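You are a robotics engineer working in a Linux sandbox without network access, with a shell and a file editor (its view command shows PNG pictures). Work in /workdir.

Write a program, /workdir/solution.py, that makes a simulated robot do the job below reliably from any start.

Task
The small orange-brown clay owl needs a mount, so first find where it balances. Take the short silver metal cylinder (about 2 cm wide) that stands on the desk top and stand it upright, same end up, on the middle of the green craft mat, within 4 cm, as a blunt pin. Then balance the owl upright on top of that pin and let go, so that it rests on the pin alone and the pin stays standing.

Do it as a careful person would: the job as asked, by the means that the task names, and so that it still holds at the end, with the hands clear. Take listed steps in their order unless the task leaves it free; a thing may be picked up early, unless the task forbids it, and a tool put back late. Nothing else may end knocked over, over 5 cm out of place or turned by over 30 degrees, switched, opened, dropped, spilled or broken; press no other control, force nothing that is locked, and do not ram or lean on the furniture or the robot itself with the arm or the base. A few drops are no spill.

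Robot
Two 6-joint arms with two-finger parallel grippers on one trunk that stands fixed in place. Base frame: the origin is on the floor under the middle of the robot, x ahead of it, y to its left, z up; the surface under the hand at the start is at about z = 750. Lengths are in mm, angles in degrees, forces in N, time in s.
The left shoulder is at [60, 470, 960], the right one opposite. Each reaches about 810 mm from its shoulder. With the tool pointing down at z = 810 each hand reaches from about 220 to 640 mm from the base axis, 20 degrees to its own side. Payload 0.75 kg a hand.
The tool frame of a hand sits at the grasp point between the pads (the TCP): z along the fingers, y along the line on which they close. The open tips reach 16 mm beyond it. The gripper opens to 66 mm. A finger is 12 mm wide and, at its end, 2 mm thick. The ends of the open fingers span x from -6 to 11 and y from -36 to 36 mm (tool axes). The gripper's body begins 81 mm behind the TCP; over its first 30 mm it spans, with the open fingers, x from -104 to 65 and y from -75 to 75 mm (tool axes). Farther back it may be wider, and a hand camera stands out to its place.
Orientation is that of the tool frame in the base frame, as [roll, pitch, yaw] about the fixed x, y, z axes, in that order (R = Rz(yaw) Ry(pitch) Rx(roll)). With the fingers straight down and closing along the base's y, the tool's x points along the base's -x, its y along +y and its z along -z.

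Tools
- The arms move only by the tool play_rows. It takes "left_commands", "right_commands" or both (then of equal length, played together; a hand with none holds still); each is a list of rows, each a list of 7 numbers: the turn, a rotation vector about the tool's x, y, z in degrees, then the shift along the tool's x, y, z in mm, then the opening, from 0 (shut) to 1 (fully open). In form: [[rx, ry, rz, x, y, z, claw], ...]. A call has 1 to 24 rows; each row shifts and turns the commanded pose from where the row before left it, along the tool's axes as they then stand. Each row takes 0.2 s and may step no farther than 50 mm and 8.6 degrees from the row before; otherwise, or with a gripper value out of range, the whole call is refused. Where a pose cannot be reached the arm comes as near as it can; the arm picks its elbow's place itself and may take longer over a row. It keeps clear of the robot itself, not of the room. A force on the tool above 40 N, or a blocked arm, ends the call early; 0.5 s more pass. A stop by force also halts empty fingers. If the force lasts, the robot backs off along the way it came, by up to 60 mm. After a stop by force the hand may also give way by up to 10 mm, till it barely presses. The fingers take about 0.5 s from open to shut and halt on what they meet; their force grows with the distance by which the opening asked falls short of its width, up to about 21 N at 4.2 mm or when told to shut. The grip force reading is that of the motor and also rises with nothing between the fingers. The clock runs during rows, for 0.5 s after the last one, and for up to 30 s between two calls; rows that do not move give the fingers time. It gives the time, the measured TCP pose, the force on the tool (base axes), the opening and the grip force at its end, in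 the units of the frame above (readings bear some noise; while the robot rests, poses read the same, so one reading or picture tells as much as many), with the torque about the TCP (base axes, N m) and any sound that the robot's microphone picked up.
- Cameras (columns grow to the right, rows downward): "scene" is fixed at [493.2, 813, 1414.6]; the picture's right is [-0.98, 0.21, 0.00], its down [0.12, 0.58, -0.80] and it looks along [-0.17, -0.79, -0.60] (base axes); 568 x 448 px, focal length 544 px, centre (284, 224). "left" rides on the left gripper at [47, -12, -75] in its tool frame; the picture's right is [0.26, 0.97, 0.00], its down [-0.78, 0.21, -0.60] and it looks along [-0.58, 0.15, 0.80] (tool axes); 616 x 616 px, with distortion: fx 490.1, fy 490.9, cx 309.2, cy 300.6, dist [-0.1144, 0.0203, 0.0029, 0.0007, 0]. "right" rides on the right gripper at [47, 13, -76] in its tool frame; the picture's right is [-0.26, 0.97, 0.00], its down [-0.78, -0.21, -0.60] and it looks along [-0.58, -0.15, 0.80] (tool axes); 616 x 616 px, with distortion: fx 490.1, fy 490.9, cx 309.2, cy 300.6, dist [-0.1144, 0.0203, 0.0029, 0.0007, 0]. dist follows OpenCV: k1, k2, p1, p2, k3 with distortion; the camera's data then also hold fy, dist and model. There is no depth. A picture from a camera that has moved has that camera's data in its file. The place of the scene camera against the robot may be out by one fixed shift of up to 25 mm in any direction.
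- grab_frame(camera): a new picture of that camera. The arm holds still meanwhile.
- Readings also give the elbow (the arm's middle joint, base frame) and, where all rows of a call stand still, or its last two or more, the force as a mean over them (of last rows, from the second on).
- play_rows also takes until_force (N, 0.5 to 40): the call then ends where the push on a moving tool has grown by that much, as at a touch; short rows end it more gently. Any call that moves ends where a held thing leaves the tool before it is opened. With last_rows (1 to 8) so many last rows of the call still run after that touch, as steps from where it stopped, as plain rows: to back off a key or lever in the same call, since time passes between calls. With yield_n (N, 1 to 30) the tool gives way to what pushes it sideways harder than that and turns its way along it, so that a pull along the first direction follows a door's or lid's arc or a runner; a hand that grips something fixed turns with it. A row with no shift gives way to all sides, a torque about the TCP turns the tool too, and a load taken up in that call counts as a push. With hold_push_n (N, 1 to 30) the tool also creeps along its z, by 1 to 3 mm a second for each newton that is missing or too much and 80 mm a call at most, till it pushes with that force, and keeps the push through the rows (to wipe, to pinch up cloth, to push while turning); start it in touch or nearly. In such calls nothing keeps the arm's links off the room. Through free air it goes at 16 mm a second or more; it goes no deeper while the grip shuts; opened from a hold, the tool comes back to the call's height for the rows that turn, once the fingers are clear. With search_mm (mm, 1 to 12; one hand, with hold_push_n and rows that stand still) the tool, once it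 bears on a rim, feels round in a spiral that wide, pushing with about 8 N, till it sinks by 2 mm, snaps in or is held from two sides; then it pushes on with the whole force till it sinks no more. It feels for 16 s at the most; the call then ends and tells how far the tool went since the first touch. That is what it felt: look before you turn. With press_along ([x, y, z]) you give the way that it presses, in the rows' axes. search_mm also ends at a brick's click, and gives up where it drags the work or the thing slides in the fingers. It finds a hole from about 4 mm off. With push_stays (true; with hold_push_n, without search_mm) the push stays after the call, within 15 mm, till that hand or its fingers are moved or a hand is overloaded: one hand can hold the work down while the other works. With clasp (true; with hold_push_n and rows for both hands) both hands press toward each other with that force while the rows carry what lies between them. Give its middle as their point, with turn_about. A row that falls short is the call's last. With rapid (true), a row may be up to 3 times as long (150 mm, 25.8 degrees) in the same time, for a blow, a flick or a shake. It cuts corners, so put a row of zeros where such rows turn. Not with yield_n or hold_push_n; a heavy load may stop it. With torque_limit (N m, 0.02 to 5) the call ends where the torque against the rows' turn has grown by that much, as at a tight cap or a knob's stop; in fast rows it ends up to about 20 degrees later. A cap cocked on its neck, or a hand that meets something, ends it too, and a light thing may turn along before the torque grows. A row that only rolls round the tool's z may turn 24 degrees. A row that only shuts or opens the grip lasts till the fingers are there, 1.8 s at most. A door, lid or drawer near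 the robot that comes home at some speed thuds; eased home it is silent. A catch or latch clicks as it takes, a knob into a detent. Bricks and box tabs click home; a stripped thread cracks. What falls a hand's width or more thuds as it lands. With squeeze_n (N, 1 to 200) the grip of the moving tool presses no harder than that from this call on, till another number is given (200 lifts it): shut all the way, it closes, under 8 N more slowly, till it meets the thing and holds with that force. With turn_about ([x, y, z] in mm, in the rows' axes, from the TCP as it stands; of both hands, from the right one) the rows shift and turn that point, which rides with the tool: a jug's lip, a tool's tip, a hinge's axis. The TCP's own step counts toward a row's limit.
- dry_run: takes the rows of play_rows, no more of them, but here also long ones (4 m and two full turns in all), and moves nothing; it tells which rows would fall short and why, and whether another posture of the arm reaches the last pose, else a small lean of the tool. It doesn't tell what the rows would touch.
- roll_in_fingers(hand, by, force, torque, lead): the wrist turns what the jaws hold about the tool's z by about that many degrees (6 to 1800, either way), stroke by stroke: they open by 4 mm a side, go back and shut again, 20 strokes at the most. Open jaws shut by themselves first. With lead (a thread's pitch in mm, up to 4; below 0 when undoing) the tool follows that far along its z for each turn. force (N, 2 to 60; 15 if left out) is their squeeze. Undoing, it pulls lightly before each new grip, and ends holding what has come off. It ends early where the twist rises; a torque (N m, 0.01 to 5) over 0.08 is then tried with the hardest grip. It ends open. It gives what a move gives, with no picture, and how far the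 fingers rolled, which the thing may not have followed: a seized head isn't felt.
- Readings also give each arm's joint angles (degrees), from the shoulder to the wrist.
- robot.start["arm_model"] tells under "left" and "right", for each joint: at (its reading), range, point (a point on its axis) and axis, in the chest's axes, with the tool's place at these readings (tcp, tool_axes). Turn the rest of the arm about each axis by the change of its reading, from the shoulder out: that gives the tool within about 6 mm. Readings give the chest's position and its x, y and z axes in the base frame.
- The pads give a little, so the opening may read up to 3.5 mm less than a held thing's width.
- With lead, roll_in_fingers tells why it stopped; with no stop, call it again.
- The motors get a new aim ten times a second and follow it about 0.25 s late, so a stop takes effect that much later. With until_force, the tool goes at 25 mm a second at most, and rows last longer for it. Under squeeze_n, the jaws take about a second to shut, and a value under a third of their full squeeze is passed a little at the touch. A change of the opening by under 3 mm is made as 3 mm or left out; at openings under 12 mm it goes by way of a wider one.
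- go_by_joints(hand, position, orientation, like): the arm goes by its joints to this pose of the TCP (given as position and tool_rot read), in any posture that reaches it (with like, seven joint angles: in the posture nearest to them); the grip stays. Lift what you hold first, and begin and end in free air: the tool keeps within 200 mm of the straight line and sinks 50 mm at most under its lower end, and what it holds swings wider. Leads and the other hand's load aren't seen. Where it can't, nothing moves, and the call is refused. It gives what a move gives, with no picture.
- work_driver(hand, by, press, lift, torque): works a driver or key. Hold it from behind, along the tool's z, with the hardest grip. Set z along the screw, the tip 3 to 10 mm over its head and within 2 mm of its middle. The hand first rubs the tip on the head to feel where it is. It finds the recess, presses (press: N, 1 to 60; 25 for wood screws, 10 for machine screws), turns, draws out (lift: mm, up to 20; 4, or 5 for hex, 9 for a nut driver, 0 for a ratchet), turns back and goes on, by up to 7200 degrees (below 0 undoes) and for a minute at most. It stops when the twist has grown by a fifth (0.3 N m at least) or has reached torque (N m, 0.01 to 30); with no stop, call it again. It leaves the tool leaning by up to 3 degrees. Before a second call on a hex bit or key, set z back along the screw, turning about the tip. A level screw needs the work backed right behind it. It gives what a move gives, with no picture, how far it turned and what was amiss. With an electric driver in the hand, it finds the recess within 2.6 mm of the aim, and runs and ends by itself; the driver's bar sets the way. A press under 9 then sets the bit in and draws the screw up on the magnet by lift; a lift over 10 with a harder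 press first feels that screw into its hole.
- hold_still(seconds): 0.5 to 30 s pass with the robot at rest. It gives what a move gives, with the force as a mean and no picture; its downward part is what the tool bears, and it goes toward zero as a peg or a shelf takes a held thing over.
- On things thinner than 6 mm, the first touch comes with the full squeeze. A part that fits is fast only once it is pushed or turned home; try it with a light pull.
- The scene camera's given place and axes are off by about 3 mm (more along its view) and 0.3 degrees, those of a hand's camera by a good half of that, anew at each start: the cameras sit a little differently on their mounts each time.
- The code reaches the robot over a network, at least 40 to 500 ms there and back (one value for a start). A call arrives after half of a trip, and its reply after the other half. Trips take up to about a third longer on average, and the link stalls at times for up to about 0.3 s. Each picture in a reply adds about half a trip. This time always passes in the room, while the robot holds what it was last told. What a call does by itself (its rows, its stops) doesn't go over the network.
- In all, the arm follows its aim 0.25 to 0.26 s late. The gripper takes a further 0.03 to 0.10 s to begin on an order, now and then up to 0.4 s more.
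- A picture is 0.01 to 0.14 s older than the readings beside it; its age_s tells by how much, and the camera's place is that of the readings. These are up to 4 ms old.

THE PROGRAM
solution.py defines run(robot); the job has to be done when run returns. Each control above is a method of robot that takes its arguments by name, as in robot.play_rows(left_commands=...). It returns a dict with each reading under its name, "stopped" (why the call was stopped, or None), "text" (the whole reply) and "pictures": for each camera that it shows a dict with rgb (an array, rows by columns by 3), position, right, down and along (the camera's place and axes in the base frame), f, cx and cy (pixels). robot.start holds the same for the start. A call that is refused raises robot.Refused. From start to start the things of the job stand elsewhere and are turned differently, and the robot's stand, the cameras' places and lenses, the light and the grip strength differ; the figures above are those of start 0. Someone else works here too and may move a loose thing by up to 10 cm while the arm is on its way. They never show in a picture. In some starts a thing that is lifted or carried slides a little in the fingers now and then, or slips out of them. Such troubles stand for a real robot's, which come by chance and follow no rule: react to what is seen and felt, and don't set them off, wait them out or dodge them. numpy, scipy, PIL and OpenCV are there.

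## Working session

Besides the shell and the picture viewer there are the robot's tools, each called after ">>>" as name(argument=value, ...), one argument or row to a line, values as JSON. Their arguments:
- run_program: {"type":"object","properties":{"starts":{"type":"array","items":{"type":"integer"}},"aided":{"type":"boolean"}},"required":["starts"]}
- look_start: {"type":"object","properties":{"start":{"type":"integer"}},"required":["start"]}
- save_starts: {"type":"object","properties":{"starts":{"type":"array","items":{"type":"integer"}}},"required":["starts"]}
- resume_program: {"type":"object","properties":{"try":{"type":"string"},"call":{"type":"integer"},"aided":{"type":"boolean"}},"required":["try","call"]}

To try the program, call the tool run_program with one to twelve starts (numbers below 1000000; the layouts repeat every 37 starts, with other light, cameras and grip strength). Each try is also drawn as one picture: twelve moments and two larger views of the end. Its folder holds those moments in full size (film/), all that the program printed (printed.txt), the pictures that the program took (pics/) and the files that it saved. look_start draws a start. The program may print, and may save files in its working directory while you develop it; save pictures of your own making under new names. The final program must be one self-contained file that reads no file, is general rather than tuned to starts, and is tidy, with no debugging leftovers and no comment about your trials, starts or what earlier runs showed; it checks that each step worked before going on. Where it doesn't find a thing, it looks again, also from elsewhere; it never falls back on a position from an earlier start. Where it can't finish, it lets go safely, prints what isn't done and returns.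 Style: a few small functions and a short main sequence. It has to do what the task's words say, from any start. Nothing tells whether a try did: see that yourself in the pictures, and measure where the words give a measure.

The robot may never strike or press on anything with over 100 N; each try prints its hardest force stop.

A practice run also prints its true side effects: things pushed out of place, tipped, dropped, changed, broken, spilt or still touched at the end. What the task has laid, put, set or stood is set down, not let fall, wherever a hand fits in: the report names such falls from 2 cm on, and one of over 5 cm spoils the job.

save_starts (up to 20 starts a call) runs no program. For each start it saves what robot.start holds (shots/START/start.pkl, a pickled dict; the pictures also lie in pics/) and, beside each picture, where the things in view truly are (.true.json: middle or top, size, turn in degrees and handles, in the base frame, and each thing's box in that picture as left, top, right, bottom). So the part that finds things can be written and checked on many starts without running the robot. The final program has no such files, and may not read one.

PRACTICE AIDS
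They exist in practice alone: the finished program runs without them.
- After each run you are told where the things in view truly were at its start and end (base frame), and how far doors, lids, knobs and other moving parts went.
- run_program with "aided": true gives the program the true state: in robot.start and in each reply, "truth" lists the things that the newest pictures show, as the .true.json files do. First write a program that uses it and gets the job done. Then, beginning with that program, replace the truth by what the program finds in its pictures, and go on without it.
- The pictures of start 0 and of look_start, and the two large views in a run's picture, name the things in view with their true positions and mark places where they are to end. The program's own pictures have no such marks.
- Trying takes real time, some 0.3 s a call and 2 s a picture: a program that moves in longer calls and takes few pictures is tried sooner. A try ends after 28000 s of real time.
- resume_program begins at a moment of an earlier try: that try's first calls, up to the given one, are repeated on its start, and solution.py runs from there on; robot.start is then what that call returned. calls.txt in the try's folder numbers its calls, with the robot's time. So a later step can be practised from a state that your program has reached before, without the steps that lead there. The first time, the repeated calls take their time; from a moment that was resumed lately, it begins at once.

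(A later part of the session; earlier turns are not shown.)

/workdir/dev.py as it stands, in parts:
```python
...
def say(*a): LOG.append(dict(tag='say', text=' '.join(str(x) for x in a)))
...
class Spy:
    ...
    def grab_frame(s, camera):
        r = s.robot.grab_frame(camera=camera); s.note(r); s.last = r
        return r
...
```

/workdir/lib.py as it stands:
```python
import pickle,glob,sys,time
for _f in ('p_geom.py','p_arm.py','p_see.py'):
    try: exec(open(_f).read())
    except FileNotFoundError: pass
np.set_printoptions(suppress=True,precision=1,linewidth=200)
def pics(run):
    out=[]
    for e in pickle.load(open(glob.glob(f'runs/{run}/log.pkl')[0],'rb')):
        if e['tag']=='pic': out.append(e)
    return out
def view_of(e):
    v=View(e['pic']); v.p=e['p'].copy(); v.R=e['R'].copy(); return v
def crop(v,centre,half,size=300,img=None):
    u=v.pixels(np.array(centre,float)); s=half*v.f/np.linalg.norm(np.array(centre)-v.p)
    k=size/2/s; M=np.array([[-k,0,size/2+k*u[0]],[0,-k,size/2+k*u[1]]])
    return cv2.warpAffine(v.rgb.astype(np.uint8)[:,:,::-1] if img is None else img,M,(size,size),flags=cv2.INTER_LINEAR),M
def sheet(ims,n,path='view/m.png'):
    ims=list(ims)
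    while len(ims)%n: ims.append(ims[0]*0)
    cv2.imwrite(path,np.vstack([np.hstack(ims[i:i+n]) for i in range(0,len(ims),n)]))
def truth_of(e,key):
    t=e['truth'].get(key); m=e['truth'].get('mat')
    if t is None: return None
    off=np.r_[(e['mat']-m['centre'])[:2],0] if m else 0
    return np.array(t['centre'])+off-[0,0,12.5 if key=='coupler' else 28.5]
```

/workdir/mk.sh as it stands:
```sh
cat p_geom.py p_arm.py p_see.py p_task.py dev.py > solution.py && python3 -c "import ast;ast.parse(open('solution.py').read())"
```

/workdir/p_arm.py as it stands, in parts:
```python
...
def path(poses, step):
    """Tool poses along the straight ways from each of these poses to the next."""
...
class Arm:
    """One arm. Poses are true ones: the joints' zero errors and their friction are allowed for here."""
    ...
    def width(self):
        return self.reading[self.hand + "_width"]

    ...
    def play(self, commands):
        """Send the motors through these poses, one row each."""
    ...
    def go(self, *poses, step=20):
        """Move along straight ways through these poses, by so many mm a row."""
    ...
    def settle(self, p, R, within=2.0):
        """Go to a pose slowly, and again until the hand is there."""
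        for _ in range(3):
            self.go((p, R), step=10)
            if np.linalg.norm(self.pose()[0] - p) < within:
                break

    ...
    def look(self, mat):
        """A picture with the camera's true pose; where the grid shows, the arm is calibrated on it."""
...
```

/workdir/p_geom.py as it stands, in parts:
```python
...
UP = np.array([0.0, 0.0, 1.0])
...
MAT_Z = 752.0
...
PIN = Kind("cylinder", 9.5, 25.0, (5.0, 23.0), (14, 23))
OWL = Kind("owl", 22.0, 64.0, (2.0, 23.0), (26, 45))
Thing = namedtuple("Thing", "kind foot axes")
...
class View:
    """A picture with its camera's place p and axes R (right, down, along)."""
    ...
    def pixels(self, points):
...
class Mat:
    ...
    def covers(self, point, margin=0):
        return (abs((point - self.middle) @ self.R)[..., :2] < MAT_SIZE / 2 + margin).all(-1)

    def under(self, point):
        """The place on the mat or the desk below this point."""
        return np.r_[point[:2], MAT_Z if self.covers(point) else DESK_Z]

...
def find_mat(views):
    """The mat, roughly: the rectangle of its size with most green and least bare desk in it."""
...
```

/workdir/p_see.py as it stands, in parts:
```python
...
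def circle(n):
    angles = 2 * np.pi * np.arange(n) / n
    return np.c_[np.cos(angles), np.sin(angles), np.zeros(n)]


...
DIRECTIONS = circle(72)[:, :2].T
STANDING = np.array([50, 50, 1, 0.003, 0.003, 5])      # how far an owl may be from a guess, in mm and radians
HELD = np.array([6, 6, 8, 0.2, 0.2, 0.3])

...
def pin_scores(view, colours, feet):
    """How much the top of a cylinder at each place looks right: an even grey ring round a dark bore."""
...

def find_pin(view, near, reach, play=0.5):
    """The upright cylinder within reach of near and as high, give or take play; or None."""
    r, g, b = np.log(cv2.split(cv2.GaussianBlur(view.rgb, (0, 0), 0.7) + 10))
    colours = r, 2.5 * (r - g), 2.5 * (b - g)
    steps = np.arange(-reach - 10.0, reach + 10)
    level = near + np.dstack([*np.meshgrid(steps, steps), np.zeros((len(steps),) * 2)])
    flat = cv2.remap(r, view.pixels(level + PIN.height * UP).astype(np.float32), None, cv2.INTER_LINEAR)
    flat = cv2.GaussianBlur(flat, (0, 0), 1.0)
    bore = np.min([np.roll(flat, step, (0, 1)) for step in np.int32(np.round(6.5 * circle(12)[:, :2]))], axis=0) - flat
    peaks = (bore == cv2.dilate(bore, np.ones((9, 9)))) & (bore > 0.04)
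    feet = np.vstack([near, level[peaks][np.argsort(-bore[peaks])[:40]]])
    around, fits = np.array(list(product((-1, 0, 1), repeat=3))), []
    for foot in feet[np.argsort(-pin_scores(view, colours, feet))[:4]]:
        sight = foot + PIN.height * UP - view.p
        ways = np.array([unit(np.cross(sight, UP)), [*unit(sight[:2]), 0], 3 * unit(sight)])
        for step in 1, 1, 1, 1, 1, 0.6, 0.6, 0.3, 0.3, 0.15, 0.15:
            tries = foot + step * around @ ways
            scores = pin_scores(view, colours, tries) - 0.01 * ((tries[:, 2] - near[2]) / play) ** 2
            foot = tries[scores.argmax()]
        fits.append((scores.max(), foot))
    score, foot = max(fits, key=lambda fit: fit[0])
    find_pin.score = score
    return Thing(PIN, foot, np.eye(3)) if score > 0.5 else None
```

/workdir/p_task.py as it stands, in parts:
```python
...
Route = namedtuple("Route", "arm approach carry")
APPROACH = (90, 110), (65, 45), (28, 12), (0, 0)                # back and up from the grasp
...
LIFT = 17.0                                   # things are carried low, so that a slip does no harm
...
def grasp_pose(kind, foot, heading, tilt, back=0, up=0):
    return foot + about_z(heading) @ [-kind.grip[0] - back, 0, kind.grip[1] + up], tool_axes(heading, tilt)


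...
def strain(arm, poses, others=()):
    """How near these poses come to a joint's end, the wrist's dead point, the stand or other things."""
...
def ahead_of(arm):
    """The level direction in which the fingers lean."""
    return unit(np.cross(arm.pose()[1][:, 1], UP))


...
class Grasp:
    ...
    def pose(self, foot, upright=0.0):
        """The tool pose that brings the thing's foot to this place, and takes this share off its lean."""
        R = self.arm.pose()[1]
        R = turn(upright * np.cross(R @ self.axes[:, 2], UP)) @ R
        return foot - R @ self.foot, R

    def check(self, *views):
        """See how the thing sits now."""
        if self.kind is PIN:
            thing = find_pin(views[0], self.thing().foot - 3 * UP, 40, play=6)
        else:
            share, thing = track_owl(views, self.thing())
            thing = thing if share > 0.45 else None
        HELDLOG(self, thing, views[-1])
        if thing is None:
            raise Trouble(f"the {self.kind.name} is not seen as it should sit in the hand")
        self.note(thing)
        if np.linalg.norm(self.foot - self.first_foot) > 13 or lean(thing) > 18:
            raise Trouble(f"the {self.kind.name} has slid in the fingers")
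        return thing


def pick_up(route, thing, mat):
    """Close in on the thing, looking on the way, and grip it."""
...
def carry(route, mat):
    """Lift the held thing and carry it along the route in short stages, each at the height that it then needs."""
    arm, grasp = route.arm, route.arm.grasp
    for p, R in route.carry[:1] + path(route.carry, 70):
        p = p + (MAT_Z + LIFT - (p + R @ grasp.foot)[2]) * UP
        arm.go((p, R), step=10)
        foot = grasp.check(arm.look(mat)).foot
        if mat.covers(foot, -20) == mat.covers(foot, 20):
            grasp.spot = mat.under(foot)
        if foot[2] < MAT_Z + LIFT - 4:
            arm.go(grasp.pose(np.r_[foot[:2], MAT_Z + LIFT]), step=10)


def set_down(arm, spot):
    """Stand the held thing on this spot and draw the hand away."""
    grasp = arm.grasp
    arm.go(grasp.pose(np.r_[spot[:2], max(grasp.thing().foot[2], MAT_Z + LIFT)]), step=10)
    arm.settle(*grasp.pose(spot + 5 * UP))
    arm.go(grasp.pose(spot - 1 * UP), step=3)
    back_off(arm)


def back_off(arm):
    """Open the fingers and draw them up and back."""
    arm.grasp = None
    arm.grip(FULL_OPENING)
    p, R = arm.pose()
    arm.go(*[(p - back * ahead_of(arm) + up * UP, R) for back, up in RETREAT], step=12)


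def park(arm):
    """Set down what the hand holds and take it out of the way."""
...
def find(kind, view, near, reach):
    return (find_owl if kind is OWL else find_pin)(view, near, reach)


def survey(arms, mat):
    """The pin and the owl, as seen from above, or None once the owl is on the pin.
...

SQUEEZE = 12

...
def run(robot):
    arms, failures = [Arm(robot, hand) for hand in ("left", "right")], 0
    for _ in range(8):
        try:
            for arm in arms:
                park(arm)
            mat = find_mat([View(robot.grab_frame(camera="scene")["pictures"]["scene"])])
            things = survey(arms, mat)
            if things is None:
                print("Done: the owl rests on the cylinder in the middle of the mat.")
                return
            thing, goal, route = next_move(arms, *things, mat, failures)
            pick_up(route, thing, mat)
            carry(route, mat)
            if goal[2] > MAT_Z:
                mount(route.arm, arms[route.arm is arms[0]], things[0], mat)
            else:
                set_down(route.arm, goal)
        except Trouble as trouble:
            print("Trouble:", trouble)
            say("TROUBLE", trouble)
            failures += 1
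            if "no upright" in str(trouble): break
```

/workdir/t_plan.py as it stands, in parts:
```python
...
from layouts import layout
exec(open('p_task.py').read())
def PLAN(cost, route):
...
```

```bash
cd /workdir && python3 - <<'E'
s=open('p_see.py').read()
a=s.index('def find_pin(')
s=s[:a]+'''def find_pin(view, near, reach, play=STANDING):
    """The upright cylinder within reach of near, or None. Along the line of sight, it is as near as play allows."""
    def placed(feet):
        sights, off = (feet + PIN.height * UP - view.p) / play[:3], (feet - near) / play[:3]
        return feet - play[:3] * sights * ((sights * off).sum(1) / (sights ** 2).sum(1))[:, None]

    r, g, b = np.log(cv2.split(cv2.GaussianBlur(view.rgb, (0, 0), 0.7) + 10))
    colours = r, 2.5 * (r - g), 2.5 * (b - g)
    steps = np.arange(-reach - 10.0, reach + 10)
    level = near + np.dstack([*np.meshgrid(steps, steps), np.zeros((len(steps),) * 2)])
    flat = cv2.remap(r, view.pixels(level + PIN.height * UP).astype(np.float32), None, cv2.INTER_LINEAR)
    flat = cv2.GaussianBlur(flat, (0, 0), 1.0)
    bore = np.min([np.roll(flat, step, (0, 1)) for step in np.int32(np.round(6.5 * circle(12)[:, :2]))], axis=0) - flat
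    peaks = (bore == cv2.dilate(bore, np.ones((9, 9)))) & (bore > 0.04)
    feet = placed(np.vstack([near, level[peaks][np.argsort(-bore[peaks])[:40]]]))
    around, fits = np.array(list(product((-1, 0, 1), (-1, 0, 1), [0]))), []
    for foot in feet[np.argsort(-pin_scores(view, colours, feet))[:4]]:
        for step in 1, 1, 1, 1, 1, 0.6, 0.6, 0.3, 0.3, 0.15, 0.15:
            tries = placed(foot + step * around)
            scores = pin_scores(view, colours, tries)
            foot = tries[scores.argmax()]
        fits.append((scores.max(), foot))
    score, foot = max(fits, key=lambda fit: fit[0])
    find_pin.score = score
    return Thing(PIN, foot, np.eye(3)) if score > 0.5 else None
'''
s=s.replace("STANDING = np.array([50, 50, 1, 0.003, 0.003, 5])      # how far an owl may be from a guess, in mm and radians\nHELD = np.array([6, 6, 8, 0.2, 0.2, 0.3])","STANDING = np.array([50, 50, 1, 0.003, 0.003, 5])      # how far a thing may be from a guess, in mm and radians\nHELD = np.array([5, 5, 12, 0.2, 0.2, 0.3])")
open('p_see.py','w').write(s)
E
cat > t_hp.py <<'E'
from lib import *
import glob
errs=[]
for run in sys.argv[1:]:
    first=None
    for e in pics(run):
        if not 15<e['width']<21: first=None; continue
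        t=truth_of(e,'coupler')
        if t is None: continue
        p,R=e['tool']; v=view_of(e)
        if first is None: first=(t-p)@R+np.random.randn(3)*1.0
        f=find_pin(v,p+R@first,40,np.array([2,2,20]))
        print(run,e['t'],'%.2f'%find_pin.score, f and f.foot-t, 'slid',t-p-R@first)
E
python3 t_hp.py 013_start4 013_start1; cat t_pin.py
```

```text
013_start4 27.4 1.15 [ 0.3 -0.1 -0.9] slid [ 0.8 -0.7 -0.3]
013_start4 28.9 1.16 [ 0.6  0.3 -0.5] slid [ 0.6 -1.3 -0.6]
013_start4 32.2 1.14 [-0.2 -0.1 -1.1] slid [ 1.2 -0.3 -0.5]
013_start4 35.0 0.97 [ 0.7 -0.3  0.3] slid [ 0.7  0.1 -3.2]
013_start4 37.7 1.03 [ 1.4 -0.4  0.1] slid [ 0.6  0.7 -3.5]
013_start4 75.9 1.11 [0.9 0.1 0.3] slid [ 0.4 -0.9  2.4]
013_start4 77.5 1.11 [ 1.3  0.5 -0.2] slid [-0.6 -0.9  2.8]
013_start4 80.3 1.03 [0.1 0.8 0. ] slid [-0.  -0.8  2.1]
013_start4 83.1 1.12 [0.9 1.  0.2] slid [ 0.5 -1.1  2.2]
013_start4 87.1 1.11 [ 0.8  0.6 -0.2] slid [ 0.9 -0.2  2.6]
013_start4 89.8 1.09 [0.7 1.9 0.7] slid [ 0.7 -1.2  2.2]
013_start4 92.6 1.15 [0.1 1.4 0.1] slid [ 0.9 -0.5  2.7]
013_start4 95.4 1.15 [0.2 1.1 0.3] slid [ 0.4 -0.3  2. ]
013_start1 27.0 1.08 [0.5 0.7 0.5] slid [ 2.  -0.6  0.1]
013_start1 28.5 1.10 [1.1 0.8 0.7] slid [ 2.1 -0.8 -0.4]
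013_start1 31.2 1.08 [ 0.2  0.9 -0.3] slid [ 2.7 -1.2  1.8]
013_start1 34.0 1.13 [0.2 1.  0. ] slid [ 2.4 -1.6  0.5]
013_start1 36.7 1.13 [0.3 1.4 0.1] slid [ 1.8 -2.2  0.5]
013_start1 39.5 1.03 [ 1.8  0.3 -0.1] slid [ 2.1 -2.7  0.8]
013_start1 42.3 1.12 [ 0.8  0.9 -0.4] slid [ 1.3 -2.6  1.3]
from lib import *
for run in sys.argv[1:]:
  for d in sorted(glob.glob(f'runs/{run}*')):
    if '010_start1' in d: continue
    out=[]
    for i,e in enumerate(pics(d[5:])):
        c=truth_of(e,'coupler'); v=view_of(e)
        if c is None or 26<e['width']<45: continue
        held=e['width']<26; high=v.p[2]>1000; find_pin.score=0; z=752 if c[2]>751 else 750
        f=find_pin(v,c+[2,1,6],20,6) if held else find_pin(v,np.r_[e['mat'][:2]-[120,0],751],380) if high else find_pin(v,np.r_[c[:2]+[4,-3],z],30)
        if f is None and not held: continue
        el=np.degrees(np.arcsin((v.p[2]-c[2]-25)/np.linalg.norm(v.p-c-[0,0,25])))
        out.append(f"{i}{e['h'][0]}{'H' if held else ''}{'' if e['grid'] else '*'} {np.linalg.norm(v.p-c):.0f}/{el:.0f} s{find_pin.score:.2f} {'-' if f is None else (f.foot-c).round(1)}")
    print(d[5:],' | '.join(o for o in out if ' 23' in o or 'H' in o or ' 28' in o))
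```

```bash
cd /workdir && python3 - <<'E'
s=open('p_task.py').read()
s=s.replace('''        if self.kind is PIN:
            thing = find_pin(views[0], self.thing().foot - 3 * UP, 40, play=6)
''','''        if self.kind is PIN:
            p, R = self.arm.pose()
            thing = find_pin(views[0], p + R @ self.first_foot, 40, SLIDING)
''')
s=s.replace('''    for p, R in route.carry[:1] + path(route.carry, 70):
        p = p + (MAT_Z + LIFT - (p + R @ grasp.foot)[2]) * UP
        arm.go((p, R), step=10)
        foot = grasp.check(arm.look(mat)).foot
        if mat.covers(foot, -20) == mat.covers(foot, 20):
            grasp.spot = mat.under(foot)
''','''    for p, R in route.carry[:1] + path(route.carry, 50):
        arm.go((p + (MAT_Z + LIFT - (p + R @ grasp.foot)[2]) * UP, R), step=10)
        grasp.spot = mat.under(grasp.thing().foot)
        foot = grasp.check(arm.look(mat)).foot
''')
s=s.replace('''    arm.go(grasp.pose(np.r_[spot[:2], max(grasp.thing().foot[2], MAT_Z + LIFT)]), step=10)
    arm.settle(*grasp.pose(spot + 5 * UP))
    arm.go(grasp.pose(spot - 1 * UP), step=3)
    back_off(arm)
''','''    height = grasp.thing().foot[2] - spot[2]
    if height > 6:
        arm.go(grasp.pose(spot + height * UP), step=10)
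        arm.settle(*grasp.pose(spot + 5 * UP))
    arm.go(grasp.pose(np.r_[grasp.thing().foot[:2], spot[2] - 1]), step=3)
    back_off(arm)
''')
s=s.replace("for _ in range(8):\n        try:","for _ in range(24):\n        try:")
open('p_task.py','w').write(s)
s=open('p_see.py').read()
s=s.replace("HELD = np.array([5, 5, 12, 0.2, 0.2, 0.3])","HELD = np.array([5, 5, 12, 0.2, 0.2, 0.3])\nSLIDING = np.array([2, 2, 20])")
open('p_see.py','w').write(s)
E
cat > x_slip.py <<'E'

def run(robot):
    arms = [Arm(robot, hand) for hand in ("left", "right")]
    for arm in arms: park(arm)
    mat = find_mat([View(robot.grab_frame(camera="scene")["pictures"]["scene"])])
    pin, owl = survey(arms, mat)
    arm = arms[0]
    for trial, lift in enumerate([19] * 14):
        route = Route(arm, [grasp_pose(PIN, pin.foot, -110, 31, *s) for s in APPROACH], None)
        res = []; t0 = arm.reading['t']
        try:
            pick_up(route, pin, mat)
            g = arm.grasp; p0, R0 = arm.pose(); t0 = arm.reading['t']
            sx = 1 if p0[0] < 430 else -1
            for k in range(4):
                arm.go((p0 + [sx * 45 * (k % 2), 0, lift], R0), step=10)
                arm.look(mat); p, R = arm.pose()
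                o = robot.now.get('coupler'); off = np.r_[(mat.middle - robot.truth['mat']['centre'])[:2], 0]
                res.append('%.0f/%.0f' % ((np.array(o['centre']) + off - p)[2], o['tilt']))
                if o['centre'][2] < 767: break
            print('w', arm.width(), res)
            arm.go((arm.pose()[0] - (o['centre'][2] - 763) * UP, R0), step=4)
        except Trouble as t:
            arm.look(mat); o = robot.now.get('coupler')
            print(res, 'dt %.1f' % (arm.reading['t'] - t0), str(t)[40:90], arm.width(), o and (o['centre'], o['tilt']))
        back_off(arm)
        pin = find(PIN, arm.look(mat), mat.under(pin.foot), 60)
        if pin is None or robot.now['coupler']['tilt'] > 30: return
        pin = pin._replace(foot=mat.under(pin.foot))
E
cat p_geom.py p_arm.py p_see.py p_task.py x_slip.py dev.py > solution.py
```

```text
(no output)
```

>>> run_program(
  starts=[4,1],
  aided=true,
)

```text
start 4: the program ran to its end; ended at 419 s after 417 calls; force stops 0; side effects: none; picture: runs/016_start4/film.png
truly, at the start (base frame, mm): shaft coupler middle [303.0, 169.0, 762.0], turned 1.0 degrees; green craft mat middle [545.0, 22.0, 751.0], turned -90.0 degrees; clay owl middle [332.0, -144.0, 778.0], turned 110.0 degrees; motor mount middle [399.0, 340.0, 758.0], turned -90.0 degrees; computer mouse middle [365.0, -328.0, 765.0], turned -96.0 degrees; filament tube middle [556.0, -394.0, 1097.0]
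truly, at the end (base frame, mm): shaft coupler middle [424.0, 158.0, 764.0], turned -8.0 degrees; green craft mat middle [545.0, 22.0, 751.0], turned -90.0 degrees; clay owl middle [332.0, -144.0, 778.0], turned 110.0 degrees; motor mount middle [399.0, 340.0, 758.0], turned -90.0 degrees; filament tube middle [556.0, -394.0, 1097.0]; computer mouse middle [365.0, -328.0, 765.0], turned -96.0 degrees; usb cable middle [744.0, 374.0, 753.0]; belt tension knob middle [305.0, -587.0, 800.0], turned to 0.0 degrees (shut 0.0, open 360.0); desk printer print head middle [537.0, -554.0, 924.0], slid to 0.0 (shut 0.0, open 140.0); short black lead middle [289.0, -586.0, 752.0]; laptop lid middle [390.0, 620.0, 774.0], turned to -0.0 degrees (shut 0.0, open 115.0); print head cable middle [596.0, -597.0, 1103.0]; desk printer gantry middle [591.0, -554.0, 896.0], slid to -0.0 (shut 0.0, open 240.0); black build plate middle [530.0, -599.0, 854.0], turned -90.0 degrees
truly, parts that move: laptop lid turns from 0 (shut) to 115 (open) degrees: -0 at the start, -0 to -0 on the way, -0 at the end; belt tension knob turns from 0 (shut) to 360 (open) degrees: 0 at the start, 0 to 0 on the way, 0 at the end; desk printer print head slides from 0 (shut) to 140 (open) mm: 0 at the start, 0 to 0 on the way, 0 at the end; desk printer gantry slides from 0 (shut) to 240 (open) mm: -0 at the start, -0 to -0 on the way, -0 at the end; desk printer bed slides from 0 (shut) to 110 (open) mm: 0 at the start, 0 to 0 on the way, 0 at the end
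w 18.0 ['-10/0', '-13/0', '-12/0', '-12/0']
w 18.0 ['-9/0', '-9/1', '-9/1', '-9/0']
w 18.0 ['-9/0', '-9/0', '-9/0', '-10/0']
w 18.0 ['-9/0', '-10/0', '-9/0', '-9/0']
w 18.0 ['-8/0', '-9/0', '-9/0', '-9/0']
w 18.0 ['-8/1', '-9/0', '-9/0', '-9/0']
w 18.0 ['-9/0', '-9/0', '-9/0', '-9/0']
w 18.0 ['-10/0', '-10/0', '-10/0', '-10/0']
w 18.0 ['-11/0', '-12/0', '-12/0', '-12/0']
w 18.0 ['-10/0', '-10/1', '-10/0', '-10/1']
w 18.0 ['-10/0', '-15/2', '-14/2', '-14/2']
w 18.0 ['-14/2', '-15/2', '-15/2', '-14/2']
w 18.0 ['-10/0', '-10/0', '-13/1', '-12/1']
w 18.0 ['-9/0', '-8/0', '-9/0', '-9/0']

start 1: the program ran to its end; ended at 109 s after 109 calls; force stops 0; side effects: none; picture: runs/016_start1/film.png
truly, at the start (base frame, mm): shaft coupler middle [308.0, 151.0, 762.0], turned -31.0 degrees; green craft mat middle [595.0, -28.0, 751.0], turned -90.0 degrees; clay owl middle [327.0, -147.0, 778.0], turned -112.0 degrees; motor mount middle [449.0, 290.0, 758.0], turned -90.0 degrees; computer mouse middle [415.0, -378.0, 765.0], turned -96.0 degrees; laptop lid middle [440.0, 570.0, 774.0], turned to -0.0 degrees (shut 0.0, open 115.0); laptop middle [440.0, 570.0, 758.0], turned -90.0 degrees; filament tube middle [606.0, -444.0, 1097.0]
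truly, at the end (base frame, mm): shaft coupler middle [534.0, 135.0, 764.0], turned -39.0 degrees; green craft mat middle [595.0, -28.0, 751.0], turned -90.0 degrees; clay owl middle [327.0, -147.0, 778.0], turned -112.0 degrees; motor mount middle [449.0, 290.0, 758.0], turned -90.0 degrees; usb cable middle [794.0, 324.0, 753.0]; computer mouse middle [415.0, -378.0, 765.0], turned -96.0 degrees; filament tube middle [606.0, -444.0, 1097.0]; belt tension knob middle [355.0, -637.0, 800.0], turned to 0.0 degrees (shut 0.0, open 360.0)
truly, parts that move: laptop lid turns from 0 (shut) to 115 (open) degrees: -0 at the start, -0 to -0 on the way, -0 at the end; belt tension knob turns from 0 (shut) to 360 (open) degrees: 0 at the start, 0 to 0 on the way, 0 at the end; desk printer print head slides from 0 (shut) to 140 (open) mm: 0 at the start, 0 to 0 on the way, 0 at the end; desk printer gantry slides from 0 (shut) to 240 (open) mm: -0 at the start, -0 to -0 on the way, -0 at the end; desk printer bed slides from 0 (shut) to 110 (open) mm: 0 at the start, 0 to 0 on the way, 0 at the end
w 17.9 ['-12/0', '-17/2', '-17/2', '-17/2']
w 17.9 ['-10/0', '-12/0', '-10/0', '-11/0']
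w 17.9 ['-8/2', '-13/3', '-14/3', '-13/2']
[] dt 6.3  66.0 ([534.0, 135.0, 764.0], 0)
```

```bash
cd /workdir && cat > x_slip.py <<'E'

def run(robot):
    global SQUEEZE, OWL
    arms = [Arm(robot, hand) for hand in ("left", "right")]
    for arm in arms: park(arm)
    mat = find_mat([View(robot.grab_frame(camera="scene")["pictures"]["scene"])])
    pin, owl = survey(arms, mat)
    for trial, (sq, hd, tilt, grip) in enumerate(TRIALS):
        SQUEEZE = sq; OWL = OWL._replace(grip=grip); owl = owl._replace(kind=OWL)
        facing = np.degrees(np.arctan2(owl.axes[1, 0], owl.axes[0, 0]))
        ways = [(a, [grasp_pose(OWL, owl.foot, facing + hd + k + d, tilt, *s) for s in APPROACH], d) for a in arms for k in (0, 180) for d in (0, -10, 10, -20, 20)]
        arm, ap, d = min(ways, key=lambda w: strain(w[0], w[1], [pin]) + abs(w[2]) / 3)
        park(arms[arm is arms[0]])
        route = Route(arm, ap, None); res = []; t0 = arm.reading['t']
        try:
            pick_up(route, owl, mat)
            g = arm.grasp; p0, R0 = arm.pose(); t0 = arm.reading['t']; w0 = arm.width()
            sx = 1 if p0[0] < 450 else -1
            for k in range(4):
                arm.go((p0 + [sx * 45 * (k % 2), 0, 19], R0), step=10)
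                arm.look(mat); p, R = arm.pose()
                o = robot.now.get('owl'); off = np.r_[(mat.middle - robot.truth['mat']['centre'])[:2], 0]
                res.append('%.0f/%.0f' % ((np.array(o['centre']) + off - p)[2], o['tilt']))
                if o['centre'][2] < 783: break
            print(sq, hd, tilt, grip, arm.hand[0], d, 'w', w0, arm.width(), res)
            arm.go((arm.pose()[0] - (o['centre'][2] - 779) * UP, R0), step=4)
        except Trouble as t:
            arm.look(mat); o = robot.now.get('owl')
            print(sq, hd, tilt, grip, res, 'dt %.1f' % (arm.reading['t'] - t0), str(t)[-90:-40], arm.width(), o and (o['centre'], o['tilt']))
        back_off(arm)
        owl = find(OWL, arm.look(mat), mat.under(owl.foot), 60)
        if owl is None or robot.now['owl']['tilt'] > 30: return
        owl = owl._replace(foot=mat.under(owl.foot))
TRIALS = [(12, 0, 31, (2, 23)), (12, 90, 31, (2, 23)), (12, 0, 40, (-3, 19))] * 9
E
cat p_geom.py p_arm.py p_see.py p_task.py x_slip.py dev.py > solution.py
```

```text
(no output)
```

>>> run_program(
  starts=[4],
  aided=true,
)

```text
start 4: the program ran to its end; ended at 603 s after 562 calls; force stops 0; side effects: clay owl tipped; picture: runs/017_start4/film.png
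truly, at the start (base frame, mm): shaft coupler middle [303.0, 169.0, 762.0], turned 1.0 degrees; green craft mat middle [545.0, 22.0, 751.0], turned -90.0 degrees; clay owl middle [332.0, -144.0, 778.0], turned 110.0 degrees; motor mount middle [399.0, 340.0, 758.0], turned -90.0 degrees; computer mouse middle [365.0, -328.0, 765.0], turned -96.0 degrees; filament tube middle [556.0, -394.0, 1097.0]
truly, at the end (base frame, mm): shaft coupler middle [303.0, 169.0, 762.0], turned 1.0 degrees; green craft mat middle [544.0, 22.0, 751.0], turned -90.0 degrees; clay owl middle [440.0, -171.0, 771.0], turned -173.0 degrees; computer mouse middle [365.0, -328.0, 765.0], turned -96.0 degrees; filament tube middle [556.0, -394.0, 1097.0]; orange test lead middle [744.0, -260.0, 753.0]; motor mount middle [399.0, 340.0, 758.0], turned -90.0 degrees; feeder tube middle [705.0, -335.0, 1129.0]; desk printer print head middle [537.0, -554.0, 924.0], slid to 0.0 (shut 0.0, open 140.0); desk printer gantry middle [591.0, -554.0, 896.0], slid to -0.0 (shut 0.0, open 240.0); desk printer bed middle [538.0, -597.0, 846.0], slid to 0.0 (shut 0.0, open 110.0); black build plate middle [530.0, -599.0, 854.0], turned -90.0 degrees; laptop lid middle [390.0, 620.0, 774.0], turned to -0.0 degrees (shut 0.0, open 115.0); laptop middle [390.0, 620.0, 758.0], turned -90.0 degrees
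truly, parts that move: laptop lid turns from 0 (shut) to 115 (open) degrees: -0 at the start, -0 to -0 on the way, -0 at the end; belt tension knob turns from 0 (shut) to 360 (open) degrees: 0 at the start, 0 to 0 on the way, 0 at the end; desk printer print head slides from 0 (shut) to 140 (open) mm: 0 at the start, 0 to 0 on the way, 0 at the end; desk printer gantry slides from 0 (shut) to 240 (open) mm: -0 at the start, -0 to -0 on the way, -0 at the end; desk printer bed slides from 0 (shut) to 110 (open) mm: 0 at the start, 0 to 0 on the way, 0 at the end
12 0 31 (2, 23) r 0 w 33.2 33.2 ['6/1', '6/0', '6/0', '6/0']
12 90 31 (2, 23) r 0 w 39.2 39.2 ['6/0', '6/1', '6/0', '6/1']
12 0 40 (-3, 19) r 0 w 32.0 31.6 ['8/0', '8/1', '8/0', '8/0']
12 0 31 (2, 23) r 0 w 33.2 33.2 ['6/0', '6/0', '6/0', '6/0']
12 90 31 (2, 23) [] dt 10.6  66.0 ([433.0, -140.0, 780.0], 0)
12 0 40 (-3, 19) r 0 w 31.2 31.2 ['8/1', '8/1', '9/1', '9/1']
12 0 31 (2, 23) r 0 w 33.2 33.2 ['8/1', '8/0', '7/1', '8/0']
12 90 31 (2, 23) [] dt 10.7  66.0 ([437.0, -139.0, 780.0], 0)
12 0 40 (-3, 19) r 0 w 31.2 31.2 ['8/1', '8/1', '8/1', '9/1']
12 0 31 (2, 23) r 0 w 33.2 33.2 ['4/1', '3/1', '4/1', '5/1']
12 90 31 (2, 23) [] dt 10.9  66.0 ([439.0, -139.0, 780.0], 0)
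12 0 40 (-3, 19) r 0 w 30.8 30.8 ['8/0', '8/0', '8/0', '8/0']
12 0 31 (2, 23) r 0 w 33.2 32.8 ['6/0', '6/0', '4/1', '4/0']
12 90 31 (2, 23) [] dt 10.9  66.0 ([443.0, -139.0, 780.0], 0)
12 0 40 (-3, 19) r 0 w 31.6 31.6 ['7/0', '9/0', '8/0', '8/0']
12 0 31 (2, 23) r 0 w 33.2 33.2 ['6/1', '7/0', '6/0', '6/0']
12 90 31 (2, 23) [] dt 11.1  66.0 ([444.0, -138.0, 780.0], 0)
12 0 40 (-3, 19) r 0 w 31.6 31.6 ['8/0', '8/1', '8/0', '9/0']
12 0 31 (2, 23) r 0 w 33.2 33.2 ['7/0', '8/0', '8/0', '8/0']
12 90 31 (2, 23) [] dt 10.7  66.0 ([446.0, -136.0, 780.0], 0)
12 0 40 (-3, 19) [] dt 2.5 w 3 (right hand): the held thing left the tool; th 13.2 ([442.0, -170.0, 771.0], 93)
```

```bash
cd /workdir && sed -n 112,122p runs/013_start4/calls.txt; cat > x_slip.py <<'E'

def run(robot):
    arm = Arm(robot, 'left')
    p, R = arm.command
    if VAR[0] or VAR[1]:
        arm.go((p + VAR[0] * ahead_of(arm) + VAR[1] * UP, R), step=10)
    print('moved', arm.pose()[0] - p)
    arm.grip(0, squeeze_n=VAR[2]); p, R = arm.pose(); res = [arm.width()]
    try:
        for k in range(4):
            arm.go((p + [45 * (k % 2), 0, 19], R), step=10)
            robot.grab_frame(camera='left'); o = robot.now.get('owl')
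            res.append('%.1f %.0f/%.0f' % (arm.width(), (np.array(o['centre']) - arm.pose()[0])[2], o['tilt']))
    except Trouble as t: res.append(str(t))
    print(VAR, res)
VAR = 0, 0, 12
E
cat p_geom.py p_arm.py p_see.py p_task.py x_slip.py dev.py > solution.py
```

```text
112 123.5 s play_rows
113 123.6 s grab_frame
114 124.5 s dry_run
115 126.4 s play_rows
116 126.5 s grab_frame
117 127.4 s dry_run
118 129.1 s play_rows
119 132.7 s play_rows
120 132.9 s dry_run
121 134.4 s play_rows
122 134.5 s grab_frame
```

>>> resume_program(
  try="013_start4",
  call=118,
  aided=true,
)

```text
start 4: the program ran to its end; ended at 135 s after 3 calls; force stops 0; side effects: clay owl is still touched; picture: runs/018_start4/film.png
truly, at the start (base frame, mm): shaft coupler middle [303.0, 169.0, 762.0], turned 1.0 degrees; green craft mat middle [545.0, 22.0, 751.0], turned -90.0 degrees; clay owl middle [332.0, -144.0, 778.0], turned 110.0 degrees; motor mount middle [399.0, 340.0, 758.0], turned -90.0 degrees; computer mouse middle [365.0, -328.0, 765.0], turned -96.0 degrees; filament tube middle [556.0, -394.0, 1097.0]
truly, at the end (base frame, mm): shaft coupler middle [531.0, 25.0, 764.0], turned 138.0 degrees; green craft mat middle [545.0, 22.0, 751.0], turned -90.0 degrees; clay owl middle [331.0, -147.0, 779.0], turned 124.0 degrees; computer mouse middle [365.0, -328.0, 765.0], turned -96.0 degrees; filament tube middle [556.0, -394.0, 1097.0]; belt tension knob middle [305.0, -587.0, 800.0], turned to 0.0 degrees (shut 0.0, open 360.0); desk printer print head middle [537.0, -554.0, 924.0], slid to 0.0 (shut 0.0, open 140.0); short black lead middle [289.0, -586.0, 752.0]; print head cable middle [596.0, -597.0, 1103.0]; orange test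 lead middle [744.0, -260.0, 753.0]; desk printer gantry middle [591.0, -554.0, 896.0], slid to -0.0 (shut 0.0, open 240.0); black build plate middle [530.0, -599.0, 854.0], turned -90.0 degrees; desk printer bed middle [538.0, -597.0, 846.0], slid to 0.0 (shut 0.0, open 110.0)
truly, parts that move: laptop lid turns from 0 (shut) to 115 (open) degrees: -0 at the start, -0 to -0 on the way, -0 at the end; belt tension knob turns from 0 (shut) to 360 (open) degrees: 0 at the start, 0 to 0 on the way, 0 at the end; desk printer print head slides from 0 (shut) to 140 (open) mm: 0 at the start, 0 to 0 on the way, 0 at the end; desk printer gantry slides from 0 (shut) to 240 (open) mm: -0 at the start, -0 to -0 on the way, -0 at the end; desk printer bed slides from 0 (shut) to 110 (open) mm: 0 at the start, 0 to 0 on the way, 0 at the end; green organiser box left clip turns from 0 (shut) to 80 (open) degrees: 0 at the start, 0 to 0 on the way, 0 at the end; green organiser box right clip turns from 0 (shut) to 80 (open) degrees: 0 at the start, 0 to 0 on the way, 0 at the end; blue spring clamp jaw turns from 0 (shut) to 38 (open) degrees: -0 at the start, -0 to -0 on the way, -0 at the end
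moved [ 0. -0.  0.]
(0, 0, 12) [32.8, 'the left hand was stopped: stopped in row 4 (left hand): the held thing left the tool; the commanded pose is now the measured one']
```

```bash
cd /workdir && sed -i 's/^VAR = .*/VAR = 0, 0, 200/' x_slip.py && cat p_geom.py p_arm.py p_see.py p_task.py x_slip.py dev.py > solution.py
```

```text
(no output)
```

>>> resume_program(
  try="013_start4",
  call=118,
  aided=true,
)

```text
start 4: the program ran to its end; ended at 140 s after 13 calls; force stops 0; side effects: clay owl is still touched; picture: runs/019_start4/film.png
truly, at the start (base frame, mm): shaft coupler middle [303.0, 169.0, 762.0], turned 1.0 degrees; green craft mat middle [545.0, 22.0, 751.0], turned -90.0 degrees; clay owl middle [332.0, -144.0, 778.0], turned 110.0 degrees; motor mount middle [399.0, 340.0, 758.0], turned -90.0 degrees; computer mouse middle [365.0, -328.0, 765.0], turned -96.0 degrees; filament tube middle [556.0, -394.0, 1097.0]
truly, at the end (base frame, mm): shaft coupler middle [531.0, 25.0, 764.0], turned 138.0 degrees; green craft mat middle [545.0, 22.0, 751.0], turned -90.0 degrees; clay owl middle [376.0, -148.0, 806.0], turned 110.0 degrees; computer mouse middle [365.0, -328.0, 765.0], turned -96.0 degrees; filament tube middle [556.0, -394.0, 1097.0]; belt tension knob middle [305.0, -587.0, 800.0], turned to 0.0 degrees (shut 0.0, open 360.0); desk printer print head middle [537.0, -554.0, 924.0], slid to 0.0 (shut 0.0, open 140.0); orange test lead middle [744.0, -260.0, 753.0]; short black lead middle [289.0, -586.0, 752.0]; print head cable middle [596.0, -597.0, 1103.0]; desk printer gantry middle [591.0, -554.0, 896.0], slid to -0.0 (shut 0.0, open 240.0); black build plate middle [530.0, -599.0, 854.0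], turned -90.0 degrees; desk printer bed middle [538.0, -597.0, 846.0], slid to 0.0 (shut 0.0, open 110.0)
truly, parts that move: belt tension knob turns from 0 (shut) to 360 (open) degrees: 0 at the start, 0 to 0 on the way, 0 at the end; desk printer print head slides from 0 (shut) to 140 (open) mm: 0 at the start, 0 to 0 on the way, 0 at the end; desk printer gantry slides from 0 (shut) to 240 (open) mm: -0 at the start, -0 to -0 on the way, -0 at the end; desk printer bed slides from 0 (shut) to 110 (open) mm: 0 at the start, 0 to 0 on the way, 0 at the end
moved [ 0. -0.  0.]
(0, 0, 200) [32.4, '32.4 1/1', '32.4 1/1', '32.4 0/1', '32.4 1/1']
```

```bash
cd /workdir && sed -i 's/^VAR = .*/VAR = 4, 0, 12/' x_slip.py && cat p_geom.py p_arm.py p_see.py p_task.py x_slip.py dev.py > solution.py
```

```text
(no output)
```

>>> resume_program(
  try="013_start4",
  call=118,
  aided=true,
)

```text
start 4: the program ran to its end; ended at 144 s after 15 calls; force stops 0; side effects: clay owl is still touched; picture: runs/020_start4/film.png
truly, at the start (base frame, mm): shaft coupler middle [303.0, 169.0, 762.0], turned 1.0 degrees; green craft mat middle [545.0, 22.0, 751.0], turned -90.0 degrees; clay owl middle [332.0, -144.0, 778.0], turned 110.0 degrees; motor mount middle [399.0, 340.0, 758.0], turned -90.0 degrees; computer mouse middle [365.0, -328.0, 765.0], turned -96.0 degrees; filament tube middle [556.0, -394.0, 1097.0]
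truly, at the end (base frame, mm): shaft coupler middle [531.0, 25.0, 764.0], turned 138.0 degrees; green craft mat middle [545.0, 22.0, 751.0], turned -90.0 degrees; clay owl middle [374.0, -143.0, 799.0], turned 110.0 degrees; computer mouse middle [365.0, -328.0, 765.0], turned -96.0 degrees; filament tube middle [556.0, -394.0, 1097.0]; belt tension knob middle [305.0, -587.0, 800.0], turned to 0.0 degrees (shut 0.0, open 360.0); orange test lead middle [744.0, -260.0, 753.0]; desk printer print head middle [537.0, -554.0, 924.0], slid to 0.0 (shut 0.0, open 140.0); short black lead middle [289.0, -586.0, 752.0]; print head cable middle [596.0, -597.0, 1103.0]; desk printer gantry middle [591.0, -554.0, 896.0], slid to -0.0 (shut 0.0, open 240.0); black build plate middle [530.0, -599.0, 854.0], turned -90.0 degrees; desk printer bed middle [538.0, -597.0, 846.0], slid to 0.0 (shut 0.0, open 110.0)
truly, parts that move: belt tension knob turns from 0 (shut) to 360 (open) degrees: 0 at the start, 0 to 0 on the way, 0 at the end; desk printer print head slides from 0 (shut) to 140 (open) mm: 0 at the start, 0 to 0 on the way, 0 at the end; desk printer gantry slides from 0 (shut) to 240 (open) mm: -0 at the start, -0 to -0 on the way, -0 at the end; desk printer bed slides from 0 (shut) to 110 (open) mm: 0 at the start, 0 to 0 on the way, 0 at the end
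moved [ 2.  -8.5  9.5]
(4, 0, 12) [31.6, '30.8 -13/1', '30.8 -12/1', '30.8 -13/1', '30.8 -12/1']
```

```bash
cd /workdir && cat > x_slip.py <<'E'

def run(robot):
    global SQUEEZE, OWL
    arms = [Arm(robot, hand) for hand in ("left", "right")]
    for arm in arms: park(arm)
    mat = find_mat([View(robot.grab_frame(camera="scene")["pictures"]["scene"])])
    pin, owl = survey(arms, mat); home = owl.foot
    for trial, (sq, hd, tilt, grip) in enumerate(TRIALS):
        SQUEEZE = sq; OWL = OWL._replace(grip=grip); owl = owl._replace(kind=OWL)
        facing = np.degrees(np.arctan2(owl.axes[1, 0], owl.axes[0, 0]))
        ways = [(a, [grasp_pose(OWL, owl.foot, facing + hd + k + d, tilt, *s) for s in APPROACH], d) for a in arms[:1] for k in (0, 180) for d in (0, -10, 10, -20, 20)]
        arm, ap, d = min(ways, key=lambda w: strain(w[0], w[1], [pin]) + abs(w[2]) / 3)
        route = Route(arm, ap, None); res = []; t0 = arm.reading['t']
        try:
            pick_up(route, owl, mat)
            g = arm.grasp; p0, R0 = arm.pose(); t0 = arm.reading['t']; w0 = arm.width()
            p0 = p0 + np.r_[np.clip((home - owl.foot)[:2], -30, 30), 0]
            for k in range(5):
                arm.go((p0 + [0, 50 * (k % 2), 19] if k else arm.pose()[0] + 19 * UP, R0), step=10)
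                arm.look(mat); p, R = arm.pose()
                o = robot.now.get('owl'); off = np.r_[(mat.middle - robot.truth['mat']['centre'])[:2], 0]
                res.append('%.0f/%.0f' % ((np.array(o['centre']) + off - p)[2], o['tilt']))
                if o['centre'][2] < 783: break
            print(sq, d, 'w', w0, arm.width(), res)
            arm.go((arm.pose()[0] - (o['centre'][2] - 779) * UP, R0), step=4)
        except Trouble as t:
            arm.look(mat); o = robot.now.get('owl')
            print(sq, res, 'dt %.1f' % (arm.reading['t'] - t0), str(t)[:90], arm.width(), o and (o['centre'], o['tilt']))
        back_off(arm)
        owl = find(OWL, arm.look(mat), mat.under(owl.foot), 60)
        if owl is None or robot.now['owl']['tilt'] > 30: return
        owl = owl._replace(foot=mat.under(owl.foot))
TRIALS = [(12, 0, 31, (2, 23)), (200, 0, 31, (2, 23))] * 14
E
cat p_geom.py p_arm.py p_see.py p_task.py x_slip.py dev.py > solution.py
```

```text
(no output)
```

>>> run_program(
  starts=[4],
  aided=true,
)

```text
start 4: the program ran to its end; ended at 34 s after 29 calls; force stops 0; side effects: none; picture: runs/021_start4/film.png
truly, at the start (base frame, mm): shaft coupler middle [303.0, 169.0, 762.0], turned 1.0 degrees; green craft mat middle [545.0, 22.0, 751.0], turned -90.0 degrees; clay owl middle [332.0, -144.0, 778.0], turned 110.0 degrees; motor mount middle [399.0, 340.0, 758.0], turned -90.0 degrees; computer mouse middle [365.0, -328.0, 765.0], turned -96.0 degrees; filament tube middle [556.0, -394.0, 1097.0]
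truly, at the end (base frame, mm): shaft coupler middle [303.0, 169.0, 762.0], turned 1.0 degrees; green craft mat middle [545.0, 22.0, 751.0], turned -90.0 degrees; clay owl middle [322.0, -75.0, 778.0], turned 156.0 degrees; filament tube middle [556.0, -394.0, 1097.0]; computer mouse middle [365.0, -328.0, 765.0], turned -96.0 degrees; belt tension knob middle [305.0, -587.0, 800.0], turned to 0.0 degrees (shut 0.0, open 360.0); desk printer print head middle [537.0, -554.0, 924.0], slid to 0.0 (shut 0.0, open 140.0); short black lead middle [289.0, -586.0, 752.0]; print head cable middle [596.0, -597.0, 1103.0]; desk printer gantry middle [591.0, -554.0, 896.0], slid to -0.0 (shut 0.0, open 240.0); black build plate middle [530.0, -599.0, 854.0], turned -90.0 degrees; desk printer bed middle [538.0, -597.0, 846.0], slid to 0.0 (shut 0.0, open 110.0)
truly, parts that move: laptop lid turns from 0 (shut) to 115 (open) degrees: -0 at the start, -0 to -0 on the way, -0 at the end; belt tension knob turns from 0 (shut) to 360 (open) degrees: 0 at the start, 0 to 0 on the way, 0 at the end; desk printer print head slides from 0 (shut) to 140 (open) mm: 0 at the start, 0 to 0 on the way, 0 at the end; desk printer gantry slides from 0 (shut) to 240 (open) mm: -0 at the start, -0 to -0 on the way, -0 at the end; desk printer bed slides from 0 (shut) to 110 (open) mm: 0 at the start, 0 to 0 on the way, 0 at the end
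12 [] dt 10.0 the owl is not where it was 66.0 ([322.0, -75.0, 778.0], 0)
200 [] dt 0.0 the left hand does not reach there 66.0 ([322.0, -75.0, 778.0], 0)
12 [] dt 0.0 the left hand does not reach there 66.0 ([322.0, -75.0, 778.0], 0)
```

```bash
cd /workdir && python3 - <<'E'
s=open('x_slip.py').read()
s=s.replace("for d in (0, -10, 10, -20, 20)]","for d in range(-90, 90, 10)]").replace("abs(w[2]) / 3)","abs(w[2]) / 10)").replace("mat.under(owl.foot), 60)","mat.under(owl.foot), 150)")
open('x_slip.py','w').write(s)
E
cat p_geom.py p_arm.py p_see.py p_task.py x_slip.py dev.py > solution.py
```

```text
(no output)
```

>>> run_program(
  starts=[4],
  aided=true,
)

```text
start 4: the program ran to its end; ended at 849 s after 851 calls; force stops 0; side effects: none; picture: runs/022_start4/film.png
truly, at the start (base frame, mm): shaft coupler middle [303.0, 169.0, 762.0], turned 1.0 degrees; green craft mat middle [545.0, 22.0, 751.0], turned -90.0 degrees; clay owl middle [332.0, -144.0, 778.0], turned 110.0 degrees; motor mount middle [399.0, 340.0, 758.0], turned -90.0 degrees; computer mouse middle [365.0, -328.0, 765.0], turned -96.0 degrees; filament tube middle [556.0, -394.0, 1097.0]
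truly, at the end (base frame, mm): shaft coupler middle [303.0, 169.0, 762.0], turned 1.0 degrees; green craft mat middle [545.0, 22.0, 751.0], turned -90.0 degrees; clay owl middle [333.0, -147.0, 778.0], turned 103.0 degrees; computer mouse middle [365.0, -328.0, 765.0], turned -96.0 degrees; filament tube middle [556.0, -394.0, 1097.0]; belt tension knob middle [305.0, -587.0, 800.0], turned to 0.0 degrees (shut 0.0, open 360.0); desk printer print head middle [537.0, -554.0, 924.0], slid to 0.0 (shut 0.0, open 140.0); short black lead middle [289.0, -586.0, 752.0]; print head cable middle [596.0, -597.0, 1103.0]; desk printer gantry middle [591.0, -554.0, 896.0], slid to -0.0 (shut 0.0, open 240.0); black build plate middle [530.0, -599.0, 854.0], turned -90.0 degrees; motor mount middle [399.0, 340.0, 758.0], turned -90.0 degrees
truly, parts that move: laptop lid turns from 0 (shut) to 115 (open) degrees: -0 at the start, -0 to -0 on the way, -0 at the end; belt tension knob turns from 0 (shut) to 360 (open) degrees: 0 at the start, 0 to 0 on the way, 0 at the end; desk printer print head slides from 0 (shut) to 140 (open) mm: 0 at the start, 0 to 0 on the way, 0 at the end; desk printer gantry slides from 0 (shut) to 240 (open) mm: -0 at the start, -0 to -0 on the way, -0 at the end; desk printer bed slides from 0 (shut) to 110 (open) mm: 0 at the start, 0 to 0 on the way, 0 at the end
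12 0 w 32.8 32.8 ['5/0', '6/0', '6/0', '5/1', '5/1']
200 0 w 32.4 32.4 ['4/1', '5/1', '4/1', '4/1', '4/1']
12 0 w 33.2 33.2 ['6/0', '6/0', '6/0', '3/1', '3/1']
200 -10 w 32.8 30.4 ['-17/3']
12 0 w 32.8 33.2 ['7/0', '8/0', '5/2', '3/2', '2/2']
200 0 w 32.4 32.4 ['6/1', '5/0', '6/0', '5/0', '6/0']
12 0 w 33.2 33.2 ['6/0', '6/0', '6/0', '6/0', '5/0']
200 -10 w 32.8 32.8 ['6/1', '7/1', '7/1', '7/1', '6/1']
12 0 w 32.8 32.8 ['5/0', '5/0', '5/0', '5/1', '5/0']
200 0 w 32.8 32.4 ['6/1', '7/1', '4/3', '5/2', '4/2']
12 -10 w 33.2 33.2 ['5/0', '6/0', '6/0', '1/1', '1/0']
200 0 w 32.4 32.4 ['5/0', '5/0', '5/0', '5/0', '5/0']
12 0 w 33.2 33.2 ['7/0', '5/0', '2/1', '3/1', '2/1']
200 -10 w 32.8 32.8 ['6/1', '5/0', '2/1', '2/1', '3/1']
12 0 w 32.8 32.0 ['-12/5']
200 0 w 32.4 32.4 ['5/1', '6/1', '5/1', '6/1', '5/1']
12 0 w 33.2 31.2 ['5/0', '-14/6']
200 -20 w 33.2 33.2 ['5/0', '3/0', '3/0', '3/0', '2/0']
12 -10 w 33.2 32.0 ['-14/0']
200 -10 w 32.8 32.4 ['5/0', '-1/0', '-0/1', '-1/0', '-0/1']
12 0 w 32.8 32.8 ['7/0', '1/0', '1/0', '1/1', '1/1']
200 0 w 32.4 32.4 ['5/0', '5/0', '5/0', '0/0', '0/1']
12 0 w 32.8 34.0 ['5/0', '-15/1']
200 -10 w 32.8 32.8 ['5/0', '5/0', '5/0', '5/0', '5/0']
12 -10 w 33.2 32.4 ['6/0', '1/0', '-3/1', '-5/1', '-5/1']
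200 0 w 32.4 32.4 ['6/1', '5/0', '4/2', '4/2', '4/2']
12 0 w 32.8 32.8 ['6/0', '6/0', '6/0', '6/0', '6/0']
200 0 w 32.4 32.4 ['5/1', '5/0', '5/0', '6/0', '5/0']
```

```bash
cd /workdir && sed -i 's/^SQUEEZE = 12/SQUEEZE = 25/' p_task.py && sh mk.sh && cat > sm.sh <<'E'
#!/bin/sh
# short summary of a batch
for d in runs/$1_start*; do echo "== $d"; grep -E '^plan|TROUBLE|!!|owl-pin|agree|NOGRID|NONE' $d/say.txt | cut -c1-${2:-130}; done
E
chmod +x sm.sh
```

```text
(no output)
```

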